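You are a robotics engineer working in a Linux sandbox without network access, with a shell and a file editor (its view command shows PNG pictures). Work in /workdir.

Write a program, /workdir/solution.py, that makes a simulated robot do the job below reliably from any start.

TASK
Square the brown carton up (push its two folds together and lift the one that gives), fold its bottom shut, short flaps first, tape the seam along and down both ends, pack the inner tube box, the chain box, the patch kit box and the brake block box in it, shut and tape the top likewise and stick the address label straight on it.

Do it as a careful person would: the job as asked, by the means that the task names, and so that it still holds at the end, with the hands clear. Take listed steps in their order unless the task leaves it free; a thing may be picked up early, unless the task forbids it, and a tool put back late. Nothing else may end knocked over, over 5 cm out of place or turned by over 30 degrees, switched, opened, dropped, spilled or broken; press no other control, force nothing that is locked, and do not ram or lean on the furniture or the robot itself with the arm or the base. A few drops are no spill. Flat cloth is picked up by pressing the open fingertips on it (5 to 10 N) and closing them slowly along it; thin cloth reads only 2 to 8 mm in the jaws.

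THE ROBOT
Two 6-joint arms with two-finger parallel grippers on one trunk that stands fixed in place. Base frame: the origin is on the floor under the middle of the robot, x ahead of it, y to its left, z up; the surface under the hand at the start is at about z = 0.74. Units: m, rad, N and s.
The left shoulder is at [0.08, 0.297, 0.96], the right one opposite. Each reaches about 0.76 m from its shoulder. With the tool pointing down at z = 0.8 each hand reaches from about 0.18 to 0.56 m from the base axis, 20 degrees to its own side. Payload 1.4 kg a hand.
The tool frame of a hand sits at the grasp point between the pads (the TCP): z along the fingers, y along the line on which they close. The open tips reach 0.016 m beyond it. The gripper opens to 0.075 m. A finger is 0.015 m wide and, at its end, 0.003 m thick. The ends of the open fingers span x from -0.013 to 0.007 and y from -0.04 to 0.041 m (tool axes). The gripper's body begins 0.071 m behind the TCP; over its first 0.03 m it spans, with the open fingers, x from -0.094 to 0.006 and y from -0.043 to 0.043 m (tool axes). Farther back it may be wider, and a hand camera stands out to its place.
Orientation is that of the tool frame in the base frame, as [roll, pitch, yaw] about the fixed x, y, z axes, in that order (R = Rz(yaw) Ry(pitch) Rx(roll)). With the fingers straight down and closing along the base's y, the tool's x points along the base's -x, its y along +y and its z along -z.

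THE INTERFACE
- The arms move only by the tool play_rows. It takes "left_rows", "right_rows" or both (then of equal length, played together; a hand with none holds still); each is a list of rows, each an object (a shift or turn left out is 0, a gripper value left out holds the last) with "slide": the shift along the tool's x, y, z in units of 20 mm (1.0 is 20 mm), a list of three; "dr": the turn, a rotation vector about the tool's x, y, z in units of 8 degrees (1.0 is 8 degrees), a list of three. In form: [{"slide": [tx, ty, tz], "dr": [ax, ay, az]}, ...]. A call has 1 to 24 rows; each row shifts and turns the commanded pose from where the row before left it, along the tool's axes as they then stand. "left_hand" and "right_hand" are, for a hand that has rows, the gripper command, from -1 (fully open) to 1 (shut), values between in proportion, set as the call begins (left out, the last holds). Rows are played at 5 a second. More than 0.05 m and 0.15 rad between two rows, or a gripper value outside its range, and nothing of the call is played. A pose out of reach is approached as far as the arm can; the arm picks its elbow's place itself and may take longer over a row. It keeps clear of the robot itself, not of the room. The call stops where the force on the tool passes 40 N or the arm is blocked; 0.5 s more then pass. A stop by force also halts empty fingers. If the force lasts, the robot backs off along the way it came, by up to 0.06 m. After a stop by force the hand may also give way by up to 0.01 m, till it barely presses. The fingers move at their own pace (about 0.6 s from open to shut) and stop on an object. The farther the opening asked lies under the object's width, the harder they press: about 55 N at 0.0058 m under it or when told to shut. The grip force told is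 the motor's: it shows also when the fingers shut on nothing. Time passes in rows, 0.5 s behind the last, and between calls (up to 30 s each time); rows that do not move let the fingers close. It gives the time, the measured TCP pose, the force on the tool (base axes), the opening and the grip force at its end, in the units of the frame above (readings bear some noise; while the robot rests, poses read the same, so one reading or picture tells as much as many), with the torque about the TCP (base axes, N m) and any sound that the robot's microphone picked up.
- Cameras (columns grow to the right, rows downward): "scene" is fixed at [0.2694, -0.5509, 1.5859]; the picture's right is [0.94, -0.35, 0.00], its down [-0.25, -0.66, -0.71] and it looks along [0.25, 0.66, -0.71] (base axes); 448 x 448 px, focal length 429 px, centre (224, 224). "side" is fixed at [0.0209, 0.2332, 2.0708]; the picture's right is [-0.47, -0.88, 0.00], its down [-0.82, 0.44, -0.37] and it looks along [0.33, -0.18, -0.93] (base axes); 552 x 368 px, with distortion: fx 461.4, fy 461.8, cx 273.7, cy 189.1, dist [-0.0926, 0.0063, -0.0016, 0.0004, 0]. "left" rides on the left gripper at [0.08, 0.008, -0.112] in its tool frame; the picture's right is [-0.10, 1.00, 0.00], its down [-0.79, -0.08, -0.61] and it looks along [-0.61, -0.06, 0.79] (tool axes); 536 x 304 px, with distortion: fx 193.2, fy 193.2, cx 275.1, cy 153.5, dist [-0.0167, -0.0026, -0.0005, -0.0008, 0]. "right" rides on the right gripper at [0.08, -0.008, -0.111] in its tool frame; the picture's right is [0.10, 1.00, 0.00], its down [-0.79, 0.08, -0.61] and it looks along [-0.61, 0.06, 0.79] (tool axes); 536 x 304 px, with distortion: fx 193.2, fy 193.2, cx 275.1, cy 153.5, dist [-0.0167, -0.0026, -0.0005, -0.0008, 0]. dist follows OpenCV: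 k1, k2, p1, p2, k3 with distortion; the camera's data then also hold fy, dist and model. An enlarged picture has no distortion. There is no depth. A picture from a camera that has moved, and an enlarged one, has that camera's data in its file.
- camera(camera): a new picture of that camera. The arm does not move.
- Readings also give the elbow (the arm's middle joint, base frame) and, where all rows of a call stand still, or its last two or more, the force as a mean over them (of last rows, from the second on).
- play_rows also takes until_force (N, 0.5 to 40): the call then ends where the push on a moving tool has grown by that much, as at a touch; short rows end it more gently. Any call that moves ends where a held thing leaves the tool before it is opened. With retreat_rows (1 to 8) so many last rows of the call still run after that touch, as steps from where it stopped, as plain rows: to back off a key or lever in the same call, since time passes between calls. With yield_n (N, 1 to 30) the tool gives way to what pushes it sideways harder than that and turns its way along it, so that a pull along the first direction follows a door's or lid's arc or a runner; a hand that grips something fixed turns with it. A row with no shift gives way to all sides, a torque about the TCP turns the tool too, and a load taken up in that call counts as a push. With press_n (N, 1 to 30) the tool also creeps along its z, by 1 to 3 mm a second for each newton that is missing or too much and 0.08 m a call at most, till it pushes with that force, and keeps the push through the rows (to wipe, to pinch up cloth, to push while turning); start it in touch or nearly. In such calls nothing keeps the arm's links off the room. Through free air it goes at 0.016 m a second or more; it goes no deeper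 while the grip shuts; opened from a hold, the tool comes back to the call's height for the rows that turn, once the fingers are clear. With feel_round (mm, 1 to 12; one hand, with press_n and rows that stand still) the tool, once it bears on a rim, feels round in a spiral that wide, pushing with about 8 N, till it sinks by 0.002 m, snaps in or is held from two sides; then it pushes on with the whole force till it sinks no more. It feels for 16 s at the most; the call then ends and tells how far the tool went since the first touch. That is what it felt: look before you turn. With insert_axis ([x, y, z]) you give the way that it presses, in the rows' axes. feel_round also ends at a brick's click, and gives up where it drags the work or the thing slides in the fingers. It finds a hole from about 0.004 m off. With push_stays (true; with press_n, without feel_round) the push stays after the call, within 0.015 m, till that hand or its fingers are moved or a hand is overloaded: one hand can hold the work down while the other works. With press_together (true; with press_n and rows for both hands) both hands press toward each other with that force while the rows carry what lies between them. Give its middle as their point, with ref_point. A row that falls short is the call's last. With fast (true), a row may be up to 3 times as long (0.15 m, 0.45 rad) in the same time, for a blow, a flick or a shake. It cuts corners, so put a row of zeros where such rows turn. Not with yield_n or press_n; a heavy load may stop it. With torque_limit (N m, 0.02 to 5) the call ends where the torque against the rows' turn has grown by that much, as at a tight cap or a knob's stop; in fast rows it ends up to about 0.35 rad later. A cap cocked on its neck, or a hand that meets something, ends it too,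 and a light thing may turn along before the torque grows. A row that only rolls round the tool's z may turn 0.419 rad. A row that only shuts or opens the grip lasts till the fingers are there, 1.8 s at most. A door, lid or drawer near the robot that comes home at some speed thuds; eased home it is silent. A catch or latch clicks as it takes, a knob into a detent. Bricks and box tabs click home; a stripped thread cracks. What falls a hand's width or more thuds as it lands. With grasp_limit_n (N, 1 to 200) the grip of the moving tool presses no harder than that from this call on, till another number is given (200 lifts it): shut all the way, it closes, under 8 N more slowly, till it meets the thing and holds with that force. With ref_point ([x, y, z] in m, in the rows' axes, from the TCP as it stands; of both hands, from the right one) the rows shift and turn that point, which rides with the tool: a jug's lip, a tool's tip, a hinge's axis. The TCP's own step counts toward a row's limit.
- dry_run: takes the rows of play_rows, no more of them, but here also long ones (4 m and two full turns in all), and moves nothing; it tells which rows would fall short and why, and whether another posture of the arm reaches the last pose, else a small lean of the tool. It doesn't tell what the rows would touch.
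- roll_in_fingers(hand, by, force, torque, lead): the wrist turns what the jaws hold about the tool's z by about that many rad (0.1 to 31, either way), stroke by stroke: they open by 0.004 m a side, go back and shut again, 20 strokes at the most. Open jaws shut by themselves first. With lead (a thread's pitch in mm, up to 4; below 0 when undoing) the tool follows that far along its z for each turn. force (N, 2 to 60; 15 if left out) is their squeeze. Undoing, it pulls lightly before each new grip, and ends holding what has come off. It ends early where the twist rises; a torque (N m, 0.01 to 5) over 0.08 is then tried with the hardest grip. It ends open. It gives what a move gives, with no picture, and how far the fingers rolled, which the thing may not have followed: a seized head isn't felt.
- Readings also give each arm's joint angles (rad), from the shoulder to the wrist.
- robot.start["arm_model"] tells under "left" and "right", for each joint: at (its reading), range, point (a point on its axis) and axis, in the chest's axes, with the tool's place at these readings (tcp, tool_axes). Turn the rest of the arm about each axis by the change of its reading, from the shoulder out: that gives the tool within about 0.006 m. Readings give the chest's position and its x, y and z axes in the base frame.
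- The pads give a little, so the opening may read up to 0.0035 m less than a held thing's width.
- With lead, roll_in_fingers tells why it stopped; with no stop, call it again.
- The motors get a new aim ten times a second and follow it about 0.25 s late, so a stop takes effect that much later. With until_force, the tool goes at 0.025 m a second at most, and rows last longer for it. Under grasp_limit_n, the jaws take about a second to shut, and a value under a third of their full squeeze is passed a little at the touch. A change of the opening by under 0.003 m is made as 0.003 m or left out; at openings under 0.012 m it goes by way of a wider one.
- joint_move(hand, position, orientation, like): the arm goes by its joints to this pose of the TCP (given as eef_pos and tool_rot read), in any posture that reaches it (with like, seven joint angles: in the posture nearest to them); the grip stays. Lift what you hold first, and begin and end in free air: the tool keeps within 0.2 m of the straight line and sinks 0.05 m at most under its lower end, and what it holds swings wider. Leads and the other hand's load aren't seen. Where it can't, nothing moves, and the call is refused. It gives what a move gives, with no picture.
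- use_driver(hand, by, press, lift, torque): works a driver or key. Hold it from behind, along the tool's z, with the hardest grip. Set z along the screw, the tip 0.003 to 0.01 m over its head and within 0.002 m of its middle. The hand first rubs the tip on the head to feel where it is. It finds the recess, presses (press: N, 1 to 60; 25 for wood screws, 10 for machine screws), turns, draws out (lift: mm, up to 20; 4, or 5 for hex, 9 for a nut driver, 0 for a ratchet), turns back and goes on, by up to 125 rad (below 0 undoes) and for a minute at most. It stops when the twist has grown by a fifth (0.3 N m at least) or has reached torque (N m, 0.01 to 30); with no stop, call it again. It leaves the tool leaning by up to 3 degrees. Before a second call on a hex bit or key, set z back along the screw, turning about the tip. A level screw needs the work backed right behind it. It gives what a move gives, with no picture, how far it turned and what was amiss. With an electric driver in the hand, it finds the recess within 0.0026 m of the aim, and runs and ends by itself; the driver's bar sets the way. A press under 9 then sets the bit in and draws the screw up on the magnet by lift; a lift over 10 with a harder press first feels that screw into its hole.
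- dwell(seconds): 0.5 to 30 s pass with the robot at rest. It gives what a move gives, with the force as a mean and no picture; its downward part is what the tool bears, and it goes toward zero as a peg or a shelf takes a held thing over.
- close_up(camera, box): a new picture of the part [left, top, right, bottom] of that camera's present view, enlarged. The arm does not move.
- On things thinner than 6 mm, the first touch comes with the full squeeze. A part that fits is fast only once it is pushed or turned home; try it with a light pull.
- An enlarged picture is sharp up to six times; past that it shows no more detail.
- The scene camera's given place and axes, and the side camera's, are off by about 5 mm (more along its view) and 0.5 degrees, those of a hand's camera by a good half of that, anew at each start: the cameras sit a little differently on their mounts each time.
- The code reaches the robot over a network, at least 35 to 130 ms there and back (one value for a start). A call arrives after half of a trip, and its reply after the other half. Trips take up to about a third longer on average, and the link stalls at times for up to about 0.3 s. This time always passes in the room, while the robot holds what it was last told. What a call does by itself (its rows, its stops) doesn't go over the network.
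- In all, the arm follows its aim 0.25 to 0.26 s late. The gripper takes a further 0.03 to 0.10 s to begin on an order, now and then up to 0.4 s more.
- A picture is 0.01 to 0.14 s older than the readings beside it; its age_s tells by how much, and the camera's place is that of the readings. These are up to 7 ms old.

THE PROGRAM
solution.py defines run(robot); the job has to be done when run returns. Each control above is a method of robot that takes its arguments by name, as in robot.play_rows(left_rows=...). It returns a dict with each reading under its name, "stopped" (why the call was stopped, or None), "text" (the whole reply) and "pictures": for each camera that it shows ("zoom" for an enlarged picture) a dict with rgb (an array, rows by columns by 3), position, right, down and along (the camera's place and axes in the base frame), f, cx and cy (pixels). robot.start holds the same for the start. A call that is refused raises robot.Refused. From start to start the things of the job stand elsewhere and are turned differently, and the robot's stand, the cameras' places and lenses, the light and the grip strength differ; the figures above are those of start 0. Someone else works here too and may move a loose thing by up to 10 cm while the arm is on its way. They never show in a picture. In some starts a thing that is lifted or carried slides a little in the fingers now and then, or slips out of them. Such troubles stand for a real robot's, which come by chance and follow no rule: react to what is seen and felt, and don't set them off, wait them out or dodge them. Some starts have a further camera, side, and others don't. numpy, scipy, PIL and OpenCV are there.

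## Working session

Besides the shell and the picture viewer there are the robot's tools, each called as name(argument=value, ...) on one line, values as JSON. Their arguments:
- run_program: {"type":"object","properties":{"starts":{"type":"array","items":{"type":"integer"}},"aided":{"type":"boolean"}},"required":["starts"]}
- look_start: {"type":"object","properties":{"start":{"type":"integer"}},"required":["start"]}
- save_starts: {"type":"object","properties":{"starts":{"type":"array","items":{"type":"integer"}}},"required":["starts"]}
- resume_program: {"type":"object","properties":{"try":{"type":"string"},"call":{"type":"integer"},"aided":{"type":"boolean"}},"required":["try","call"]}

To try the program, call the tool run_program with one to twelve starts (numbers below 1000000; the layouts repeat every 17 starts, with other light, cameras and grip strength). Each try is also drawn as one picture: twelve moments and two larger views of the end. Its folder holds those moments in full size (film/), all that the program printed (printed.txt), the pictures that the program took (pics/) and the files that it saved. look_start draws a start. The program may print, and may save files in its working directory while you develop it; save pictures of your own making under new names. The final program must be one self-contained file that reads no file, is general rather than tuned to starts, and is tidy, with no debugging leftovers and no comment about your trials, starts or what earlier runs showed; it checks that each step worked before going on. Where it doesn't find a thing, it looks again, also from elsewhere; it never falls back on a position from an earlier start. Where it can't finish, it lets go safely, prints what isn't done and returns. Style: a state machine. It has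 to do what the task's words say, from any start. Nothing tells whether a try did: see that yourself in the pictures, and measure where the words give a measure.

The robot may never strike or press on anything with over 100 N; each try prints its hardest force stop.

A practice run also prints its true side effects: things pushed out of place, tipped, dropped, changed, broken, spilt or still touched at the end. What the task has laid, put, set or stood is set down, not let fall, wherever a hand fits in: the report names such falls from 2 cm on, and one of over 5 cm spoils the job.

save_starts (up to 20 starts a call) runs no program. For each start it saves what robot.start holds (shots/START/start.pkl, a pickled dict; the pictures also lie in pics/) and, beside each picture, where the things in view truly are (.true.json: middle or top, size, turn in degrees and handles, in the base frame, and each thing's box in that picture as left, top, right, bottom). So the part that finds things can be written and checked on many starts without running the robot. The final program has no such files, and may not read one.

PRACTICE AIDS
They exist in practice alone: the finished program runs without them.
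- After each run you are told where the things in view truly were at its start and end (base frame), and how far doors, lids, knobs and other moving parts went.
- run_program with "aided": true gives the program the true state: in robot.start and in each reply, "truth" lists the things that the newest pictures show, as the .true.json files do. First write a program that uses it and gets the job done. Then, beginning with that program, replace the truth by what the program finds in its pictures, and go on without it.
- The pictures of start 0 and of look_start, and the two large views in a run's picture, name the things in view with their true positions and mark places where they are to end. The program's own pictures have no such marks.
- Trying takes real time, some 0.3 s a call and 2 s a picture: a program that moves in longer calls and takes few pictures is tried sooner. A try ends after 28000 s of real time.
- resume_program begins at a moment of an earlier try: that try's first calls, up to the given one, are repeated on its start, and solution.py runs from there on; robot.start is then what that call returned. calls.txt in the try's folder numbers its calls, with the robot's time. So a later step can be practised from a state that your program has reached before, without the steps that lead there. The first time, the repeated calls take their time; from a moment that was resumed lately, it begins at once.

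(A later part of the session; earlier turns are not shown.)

View /workdir/view/a.png

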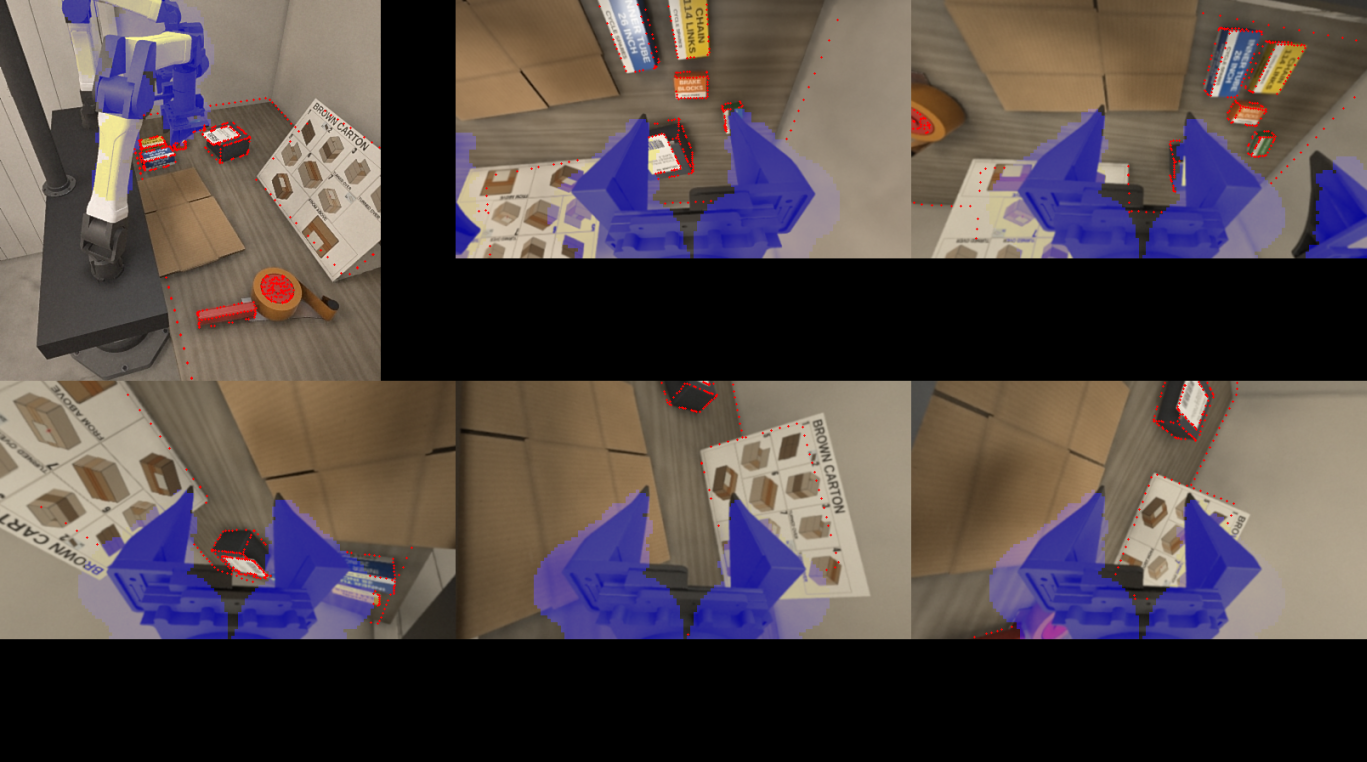

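```bash
cd /workdir; wc -l src/*.py exp/{dev,why,aid,drive,rec,replay,e38,e39,e41}.py tools/*
```

```text
    78 src/00_head.py
   169 src/10_arm.py
   180 src/20_things.py
   173 src/30_plan.py
   305 src/35_holds.py
   143 src/40_motion.py
   206 src/50_vision.py
   166 src/55_eyes.py
   397 src/60_steps.py
   116 exp/dev.py
    21 exp/why.py
    47 exp/aid.py
    28 exp/drive.py
     5 exp/rec.py
    19 exp/replay.py
    17 exp/e38.py
    19 exp/e39.py
     7 exp/e41.py
     8 tools/ed.py
     3 tools/job.sh
     2 tools/last.sh
     2 tools/mk.sh
    34 tools/mock.py
    13 tools/mont.py
     2 tools/res.sh
  2160 total
```

```bash
cd /workdir; cat src/00_head.py src/10_arm.py src/20_things.py
```

```text
"""Squares up, folds, tapes, packs and labels a carton with two soft-jointed arms.

The file has five layers: arm geometry, models of the things on the table, posture
planning and motion, vision, and the state machine that does the job.
"""
from collections import Counter, namedtuple
from copy import copy
from functools import lru_cache

import cv2
import numpy as np
from scipy.optimize import least_squares
from scipy.spatial.transform import Rotation

DEG = np.pi / 180
TABLE = 0.74
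AHEAD, LEFT, UP = np.eye(3)
ZERO = np.zeros(3)
DOWN = np.diag([-1.0, 1.0, -1.0])


class Trouble(Exception):
    """A step did not work out; the state machine decides what to do next."""


def vec(*parts):
    return np.array(parts, float)


def norm(v):
    return np.linalg.norm(v, axis=-1)


def unit(v):
    return v / norm(v)[..., None]


def dot(a, b):
    return np.sum(a * b, axis=-1)


def rotation(vector):
    vector = np.asarray(vector, float)
    return Rotation.from_rotvec(vector.reshape(-1, 3)).as_matrix().reshape(vector.shape + (3,))


def rotation_vector(matrix):
    return Rotation.from_matrix(matrix).as_rotvec()


def turn(axis, degrees):
    return rotation(np.asarray(degrees, float)[..., None] * DEG * axis)


def heading(degrees):
    return turn(UP, degrees) @ AHEAD


def bearing(v):
    return np.arctan2(v[1], v[0]) / DEG


def wrap(degrees, period=360):
    return (degrees + period / 2) % period - period / 2


def axes_from(z, x):
    """The right-handed frame with this z axis and an x axis as near to x as can be."""
    z = unit(z)
    x = unit(x - z * dot(z, x)[..., None])
    return np.stack(np.broadcast_arrays(x, np.cross(z, x), z), -1)


def grid(*ranges):
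    """Every combination of the ranges, as one flat array for each."""
    return [part.ravel() for part in np.meshgrid(*ranges, indexing='ij')]


# ---------------------------------------------------------------- arm geometry

LOWER = vec(-2.58, -1.536, 0.035, -1.536, -1.536, -2.059)
UPPER = vec(2.58, 2.059, 3.054, 1.536, 1.536, 2.059)
UPPER_ARM, FOREARM, ELBOW_SET, WRIST_LINK = 0.264, 0.2523, 0.2402, 0.0741
WRIST_TO_TCP = vec(0.044, 0, 0.1662)
STIFFNESS = vec(250, 200, 200, 10, 11, 10)           # of the servos, N m / rad
FRICTION = vec(1.2, 2.0, 2.0, 0.3, 0.2, 0.2)         # N m
SAG = vec(0, 0.0004, 0.0014, 0.006, 0.006, 0)        # give that the motors cannot read, rad / N m
LEAD = vec(0.1, 0.25, 0.2, 0.9, 0.7, 0.7) * DEG      # command ahead of a moving joint, for friction
LEVERS = vec(0.4, 0.4, 0.4, 0.2, 0.2, 0.1)           # about how far each joint moves the hand, m / rad
OPEN = 0.075
TIP = vec(0, 0, 0.016)
TIP_CORNERS = np.array([[x, y, 0.016] for x in (0.006, -0.010) for y in (-0.003, 0.003)])

# Spheres (x, y, z, radius) that fill the hand, in tool axes; a finger's y counts from its pad.
FINGER_SPHERES = np.array([
    [0.002, 0.004, -0.004, 0.005], [-0.022, 0.003, -0.004, 0.005],
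    [-0.002, 0.009, -0.024, 0.010], [-0.025, 0.008, -0.024, 0.009], [-0.043, 0.004, -0.024, 0.006],
    [-0.006, 0.013, -0.044, 0.014], [-0.035, 0.013, -0.044, 0.014], [-0.063, 0.005, -0.044, 0.007],
    [-0.010, 0.018, -0.060, 0.018], [-0.040, 0.018, -0.060, 0.018], [-0.080, 0.008, -0.062, 0.012]])
HAND_SPHERES = np.array(
    [[x, y, -0.086, 0.019] for x in (-0.078, -0.044, -0.01) for y in (-0.026, 0.026)]
    + [[x, 0, -0.116, 0.009] for x in np.linspace(-0.002, 0.064, 7)]
    + [[-0.044, 0, -0.12, 0.033], [-0.044, 0, -0.16, 0.033], [0.086, 0, -0.12, 0.019]])
LINK_RADII = vec(0.032, 0.036, 0.05, 0.038, 0.044, 0.044, 0.044, 0.044, 0.046, 0.035, 0.035)

Chain = namedtuple('Chain', 'position axes joint_axes joint_points')
Aim = namedtuple('Aim', 'point axes at force', defaults=(ZERO, ZERO))
Aim.__doc__ = 'The tool point `at` is to lie at `point`, and push there with `force`.'


class Arm:
    """One arm: its kinematics, how its readings are off, and what it was last told."""

    def __init__(self, name):
        self.name = name
        self.side = 1 if name == 'left' else -1
        self.base = vec(0.06, 0.3 * self.side, 0.96)
        self.offset = np.zeros(6)       # true joint angles less their readings
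        self.shift = np.zeros(3)        # true place of the arm less its nominal one
        self.opening = OPEN
        self.cargo = np.zeros((0, 4))   # spheres of what the hand carries, in tool axes
        self.weight = (0.0, ZERO)       # its weight and centre
        self.read = self.sent = self.wanted = self.aim = None
        self.lead = np.zeros(6)
        self.trim = np.zeros(6)

    def chain(self, q):
        """Forward kinematics of the nominal arm, for any stack of joint vectors."""
        q = np.moveaxis(q, -1, 0)[..., None]
        out = np.cos(q[0]) * AHEAD + np.sin(q[0]) * LEFT
        across = np.cross(UP, out)

        def ray(angle):
            return out * np.sin(angle) + UP * np.cos(angle)

        shoulder = self.base + 0.02 * out
        elbow = shoulder + UPPER_ARM * ray(q[1])
        cuff = elbow + FOREARM * ray(q[1] + q[2] - ELBOW_SET)
        link = ray(q[1] + q[2] + q[3])
        wrist = cuff + WRIST_LINK * link
        under = np.cross(across, link)
        z = link * np.cos(q[4]) + across * np.sin(q[4])
        x = under * np.cos(q[5]) + np.cross(z, under) * np.sin(q[5])
        axes = np.stack([x, np.cross(z, x), z], -1)
        return Chain(wrist + axes @ WRIST_TO_TCP, axes,
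                     np.stack([UP + 0 * out, across, across, across, -under, z], -2),
                     np.stack([self.base + 0 * out, shoulder, elbow, cuff, wrist, wrist], -2))

    def joints(self, position, axes):
        """Inverse kinematics of the nominal arm; out of reach, the elbow comes out straight."""
        reach = position - axes @ WRIST_TO_TCP - self.base
        out = unit(reach * vec(1, 1, 0))
        across = np.cross(UP, out)
        x, z = axes[..., 0], axes[..., 2]
        pitch = (np.arctan2(dot(z, out), z[..., 2]) + 0.5) % (2 * np.pi) - 0.5
        link = out * np.sin(pitch)[..., None] + UP * np.cos(pitch)[..., None]
        under = np.cross(across, link)
        cuff = reach - WRIST_LINK * link
        far, high = dot(cuff, out) - 0.02, cuff[..., 2]
        bend = np.arccos(np.clip(
            (far ** 2 + high ** 2 - UPPER_ARM ** 2 - FOREARM ** 2) / (2 * UPPER_ARM * FOREARM), -1, 1))
        shoulder = np.arctan2(far, high) - np.arctan2(FOREARM * np.sin(bend), UPPER_ARM + FOREARM * np.cos(bend))
        return np.stack([np.arctan2(out[..., 1], out[..., 0]), shoulder, bend + ELBOW_SET,
                         pitch - shoulder - bend - ELBOW_SET, np.arcsin(np.clip(dot(z, across), -1, 1)),
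                         np.arctan2(dot(np.cross(under, x), z), dot(under, x))], -1)

    def weight_torque(self, q):
        """The torque of the arm's own weight on each joint."""
        chain = self.chain(q)
        _, shoulder, elbow, cuff, wrist, _ = np.moveaxis(chain.joint_points, -2, 0)
        z = chain.axes[..., 2]
        centres = np.stack([shoulder, (shoulder + elbow) / 2, (elbow + cuff) / 2,
                            wrist + 0.05 * chain.joint_axes[..., 4, :], wrist + 0.03 * z, wrist + 0.09 * z], -2)
        beyond = np.triu(np.ones((6, 6))) * vec(0, 1.47, 0.98, 0.47, 0.35, 0.6) * 9.81
        moment = beyond @ centres - beyond.sum(1)[:, None] * chain.joint_points
        return dot(chain.joint_axes, np.cross(UP, moment))

    def true_joints(self, reading):
        return reading + self.offset + SAG * self.weight_torque(reading)

    def reading_for(self, q):
        return q - self.offset - SAG * self.weight_torque(q)

    def solve(self, aim):
        return self.joints(aim.point - dot(aim.axes, aim.at[..., None, :]) - self.shift, aim.axes)

    def aim_of(self, q, at=ZERO):
        chain = self.chain(q)
        return Aim(chain.position + self.shift + chain.axes @ at, chain.axes, at)

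    def raised(self):
        """The aim at which the hand is up and out of the way."""
        return self.aim_of(vec(0, -25, 80, 80, 0, 0) * DEG)

    def measured(self, at=ZERO):
        """Where a tool point truly is now."""
        return self.aim_of(self.true_joints(self.read), at)

    def levers(self, q, at):
        """Rows: how a tool point moves with each joint; also the torque of a push there."""
        chain = self.chain(q)
        point = chain.position + dot(chain.axes, at[..., None, :])
        return np.cross(chain.joint_axes, point[..., None, :] - chain.joint_points)

    def load_torque(self, q):
        return self.levers(q, self.weight[1]) @ (self.weight[0] * UP)

    def command_for(self, aim):
        """The joint command under which the servos hold this aim, its push and the load."""
        q = self.solve(aim)
        torque = dot(self.levers(q, aim.at), aim.force[..., None, :]) + self.load_torque(q)
        return self.reading_for(q) + torque * (1 / STIFFNESS + SAG)

    def push(self, at=TIP):
        """The force with which a tool point pushes, from how far the joints trail their command."""
        q = self.true_joints(self.read)
        torque = STIFFNESS * (self.sent - self.read) - self.load_torque(q)
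        return np.linalg.lstsq(self.levers(q, at) / FRICTION[:, None], torque / FRICTION, rcond=None)[0]

    def load(self, hold, spheres, weight, balance=ZERO):
        """Note a thing in the hand; the hold, its spheres and its point of balance are in the thing's frame."""
        self.cargo = np.c_[(spheres[:, :3] - hold.point) @ hold.axes + hold.at, spheres[:, 3]]
        self.weight = (weight, (balance - hold.point) @ hold.axes + hold.at)

    def unload(self):
        self.cargo, self.weight = np.zeros((0, 4)), (0.0, ZERO)

    def spheres(self, q, opening=None):
        """Centres and radii of spheres that fill the arm, the hand and its cargo."""
        gap = vec(0, (self.opening if opening is None else opening) / 2, 0, 0)
        hand = np.vstack([FINGER_SPHERES + gap, (FINGER_SPHERES + gap) * vec(1, -1, 1, 1), HAND_SPHERES, self.cargo])
        chain = self.chain(q)
        _, shoulder, elbow, cuff, wrist, _ = np.moveaxis(chain.joint_points, -2, 0)
        motor = chain.joint_axes[..., 4, :]
        knuckle = elbow + 0.09 * np.cross(unit(cuff - elbow), chain.joint_axes[..., 1, :])
        links = [wrist + 0.03 * motor, wrist + 0.067 * motor, (wrist + cuff) / 2 + 0.037 * motor]
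        links += [cuff + (knuckle - cuff) * part for part in (0, 0.2, 0.4, 0.6, 0.8)]
        links += [elbow + (shoulder - elbow) * part for part in (0, 0.3, 0.6)]
        centres = chain.position[..., None, :] + hand[:, :3] @ np.swapaxes(chain.axes, -1, -2)
        return np.concatenate([centres, np.stack(links, -2)], -2) + self.shift, np.r_[hand[:, 3], LINK_RADII]


def joint_slack(command):
    """How far a joint command stays from the nearest stop or from a straight elbow."""
    return np.minimum(np.minimum(command - LOWER, UPPER - command).min(-1), command[..., 2] - ELBOW_SET - 0.2)


# ---------------------------------------------------------------- the things on the table

Block = namedtuple('Block', 'centre axes half margin', defaults=(0.0,))

BOARD = 0.0035                  # thickness of the card
LENGTH, WIDTH = 0.22, 0.16      # of the carton, inside
FLAP = 0.0795
SHORT_SIDES, LONG_SIDES = (0, 2), (1, 3)
TOP, BOTTOM = 1, -1


class Carton:
    """Four walls hinged into a tube, with a flap at both ends of each.

    Its x axis runs along the long walls and its z axis from bottom to top. The sides are
    numbered round z from the short wall at +x. The corner angle is 0 when flat, 90 when square.
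    """

    def __init__(self, centre, axes, corner, flaps=None):
        self.centre, self.axes, self.corner = centre, axes, corner
        self.flaps = dict(flaps or {(side, end): 0.0 for side in range(4) for end in (TOP, BOTTOM)})

    def changed(self, centre=None, axes=None, corner=None, flaps=()):
        return Carton(self.centre if centre is None else centre, self.axes if axes is None else axes,
                      self.corner if corner is None else corner, {**self.flaps, **dict(flaps)})

    def wall(self, side):
        """A wall as a block whose x axis points outward and whose z axis points to the top."""
        slant = heading(180 - self.corner)
        if side in SHORT_SIDES:
            middle, out, half = LENGTH / 2 * AHEAD, np.cross(slant, UP), vec(BOARD / 2, WIDTH / 2, 0.047)
        else:
            middle, out, half = WIDTH / 2 * slant, LEFT, vec(BOARD / 2, LENGTH / 2, 0.0507)
        sign = 1 if side < 2 else -1
        return Block(self.centre + sign * self.axes @ (middle + BOARD / 2 * out),
                     self.axes @ axes_from(UP, sign * out), half)

    def hinge(self, side, end):
        wall = self.wall(side)
        return wall.centre + end * wall.half[2] * wall.axes[:, 2]

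    def flap(self, side, end, angle=None):
        """A flap as a block whose x axis points out of its outer face and whose z axis to its free edge."""
        wall = self.wall(side)
        axes = axes_from(end * wall.axes[:, 2], wall.axes[:, 0])
        axes = axes @ turn(LEFT, -(self.flaps[side, end] if angle is None else angle))
        return Block(self.hinge(side, end) + FLAP / 2 * axes[:, 2], axes,
                     vec(BOARD / 2, wall.half[1] - 0.002, FLAP / 2))

    def blocks(self):
        return [self.wall(side) for side in range(4)] + [self.flap(*key) for key in self.flaps]

    def corners(self):
        return np.vstack([corners_of(block) for block in self.blocks()])

    def resting(self, gap=0.0):
        """The same carton with its lowest point this far over the table."""
        return self.changed(self.centre + (TABLE + gap - self.corners()[:, 2].min()) * UP)

    def at(self, place, course):
        """The same carton slid to a place on the table and turned so that it runs along this bearing."""
        return self.changed(vec(*place[:2], self.centre[2]), turn(UP, course - self.course()) @ self.axes)

    def toward(self, goal, part):
        return self.at(self.centre + (goal.centre - self.centre) * part,
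                       self.course() + wrap(goal.course() - self.course()) * part)

    def bent(self, sides, angle):
        """The same carton with these of its upper flaps at another angle."""
        return self.changed(flaps={(side, self.upper_end()): angle for side in sides})

    def course(self):
        return bearing(self.along()) % 360

    def left_side(self):
        """The short side that is nearer to the left arm."""
        return 0 if self.axes[:, 0] @ heading(110) > 0 else 2

    def along(self):
        """The direction of the long walls, toward the left arm."""
        return unit(self.axes[:, 0] * vec(1, 1, 0)) * (1 - self.left_side())

    def upper_end(self):
        """TOP or BOTTOM, or 0 while the carton lies on a wall."""
        return int(round(self.axes[2, 2]))

    def lid(self):
        """The outer face of the upper end once that is shut, with x along the seam."""
        return Block(self.centre + (0.0507 + BOARD / 2) * UP, axes_from(UP, self.along()),
                     vec(LENGTH / 2 + BOARD, WIDTH / 2 + BOARD, 0))

    def floor(self):
        """The inside of the shut bottom of the upright carton, with x along the seam."""
        return Block(vec(*self.centre[:2], TABLE + 2 * BOARD), self.lid().axes, vec(LENGTH / 2, WIDTH / 2, 0))


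def corners_of(block):
    return block.centre + (np.stack(grid(*[(-1, 1)] * 3), -1) * block.half) @ block.axes.T


def moved(thing, old, new):
    """A block that has gone along with something as that went from its old pose to its new one."""
    change = new.axes @ old.axes.T
    return thing._replace(centre=new.centre + change @ (thing.centre - old.centre), axes=change @ thing.axes)


def apart(a, b):
    """About how far the edges of a thing lie apart in two of its poses."""
    return norm(a.centre - b.centre) + 0.1 * norm(rotation_vector(a.axes.T @ b.axes))


# The tape gun's frame: x from the handle toward the roller, z along the roller.
GUN_HALF = vec(0.1535, 0.0625, 0.029)
GUN_WEIGHT = 2.2
ROLL, ROLL_RADIUS = vec(0.037, 0.01, 0), 0.053
ROLLER, ROLLER_RADIUS = vec(0.1415, -0.0495, 0), 0.012
HANDLE, HANDLE_HALF = vec(-0.0885, -0.017, 0), vec(0.0645, 0.011, 0.021)
GUN_SPHERES = np.array([[*(ROLL + 0.028 * heading(angle)), 0.027] for angle in range(0, 360, 60)]
                       + [[-0.135, -0.017, 0, 0.02], [-0.1, -0.017, 0, 0.02], [0.11, -0.03, 0, 0.024]])

# The boxes, as they are to lie in the frame of the carton's floor: two stacks of two.
SLOTS = {'inner tube box': Block(vec(-0.048, 0, 0.021), np.eye(3), vec(0.055, 0.026, 0.021)),
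         'chain box': Block(vec(0.059, 0, 0.015), np.eye(3), vec(0.044, 0.027, 0.015)),
         'patch kit box': Block(vec(-0.06, 0, 0.054), np.eye(3), vec(0.034, 0.02, 0.012)),
         'brake block box': Block(vec(0.059, 0, 0.045), np.eye(3), vec(0.03, 0.021, 0.015))}

# The label's frame: x along its long side, from the end that stands out of the feeder.
LABEL_HALF, LABEL_HEIGHT = vec(0.057, 0.038, 0), TABLE + 0.075
FEEDER, FEEDER_HALF = vec(0.026, 0, -0.039), vec(0.059, 0.06, 0.036)

LEVEL = np.eye(3)
ORIGIN = Block(ZERO, LEVEL, ZERO)
TABLE_TOP = Block(vec(0.7, 0, TABLE - 0.1), LEVEL, vec(0.7, 1, 0.1), 0.003)
TRUNK = [Block(vec(0.02, 0, 0.825), LEVEL, vec(0.137, 0.45, 0.027), 0.015),
         Block(vec(0.02, 0, 0.875), LEVEL, vec(0.1, 0.37, 0.03), 0.015),
         Block(vec(-0.05, 0, 1.2), LEVEL, vec(0.027, 0.027, 0.5), 0.02)]
# Where things may stand before anything has been looked at: on the table, at its back and at its ends.
UNSEEN = TRUNK + [TABLE_TOP._replace(margin=0.1), Block(vec(0.8, 0, TABLE), LEVEL, vec(0.22, 1, 0.23)),
                  Block(vec(0.7, 0.49, 1), LEVEL, vec(0.5, 0.1, 1)), Block(vec(0.7, -0.65, 1), LEVEL, vec(0.5, 0.1, 1))]


def gun_blocks(gun):
    parts = [Block(ROLL, turn(UP, angle), vec(0.05, 0.029, 0.029), 0.003) for angle in (0, 60, 120)]
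    parts += [Block(vec(0.11, -0.028, 0), turn(UP, -30), vec(0.052, 0.018, 0.029), 0.003),
              Block(HANDLE, LEVEL, HANDLE_HALF, 0.002)]
    return [moved(part, ORIGIN, gun) for part in parts]


class World:
    """Where the things on the table were last seen."""

    def __init__(self):
        self.carton = self.gun = self.label = self.feeder = self.table = self.sign = None
        self.boxes = {}
        self.walls = []

    def table_edge(self):
        return self.table.centre[0] - self.table.half[0]

    def fixtures(self):
        return TRUNK + self.walls + [block for block in (self.sign, self.feeder) if block]

    def clutter(self):
        """All obstacles but the table and the carton."""
        return (self.fixtures() + [box._replace(margin=0.004) for box in self.boxes.values()]
                + (gun_blocks(self.gun) if self.gun else []))

    def around(self):
        return [TABLE_TOP] + self.clutter()

    def everything(self):
        return self.around() + (self.carton.blocks() if self.carton else [])

    def has_room_for(self, carton, gap=0.012):
        """Whether the carton would stand firmly on the table and clear of everything else."""
        lattice = np.stack(grid((0,), np.linspace(-1, 1, 9), np.linspace(-1, 1, 4)), -1)
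        points = np.vstack([block.centre + (lattice * block.half) @ block.axes.T for block in carton.blocks()])
        return points[:, 0].min() > self.table_edge() - 0.02 and clearance(points, 0, self.clutter()) > gap
```

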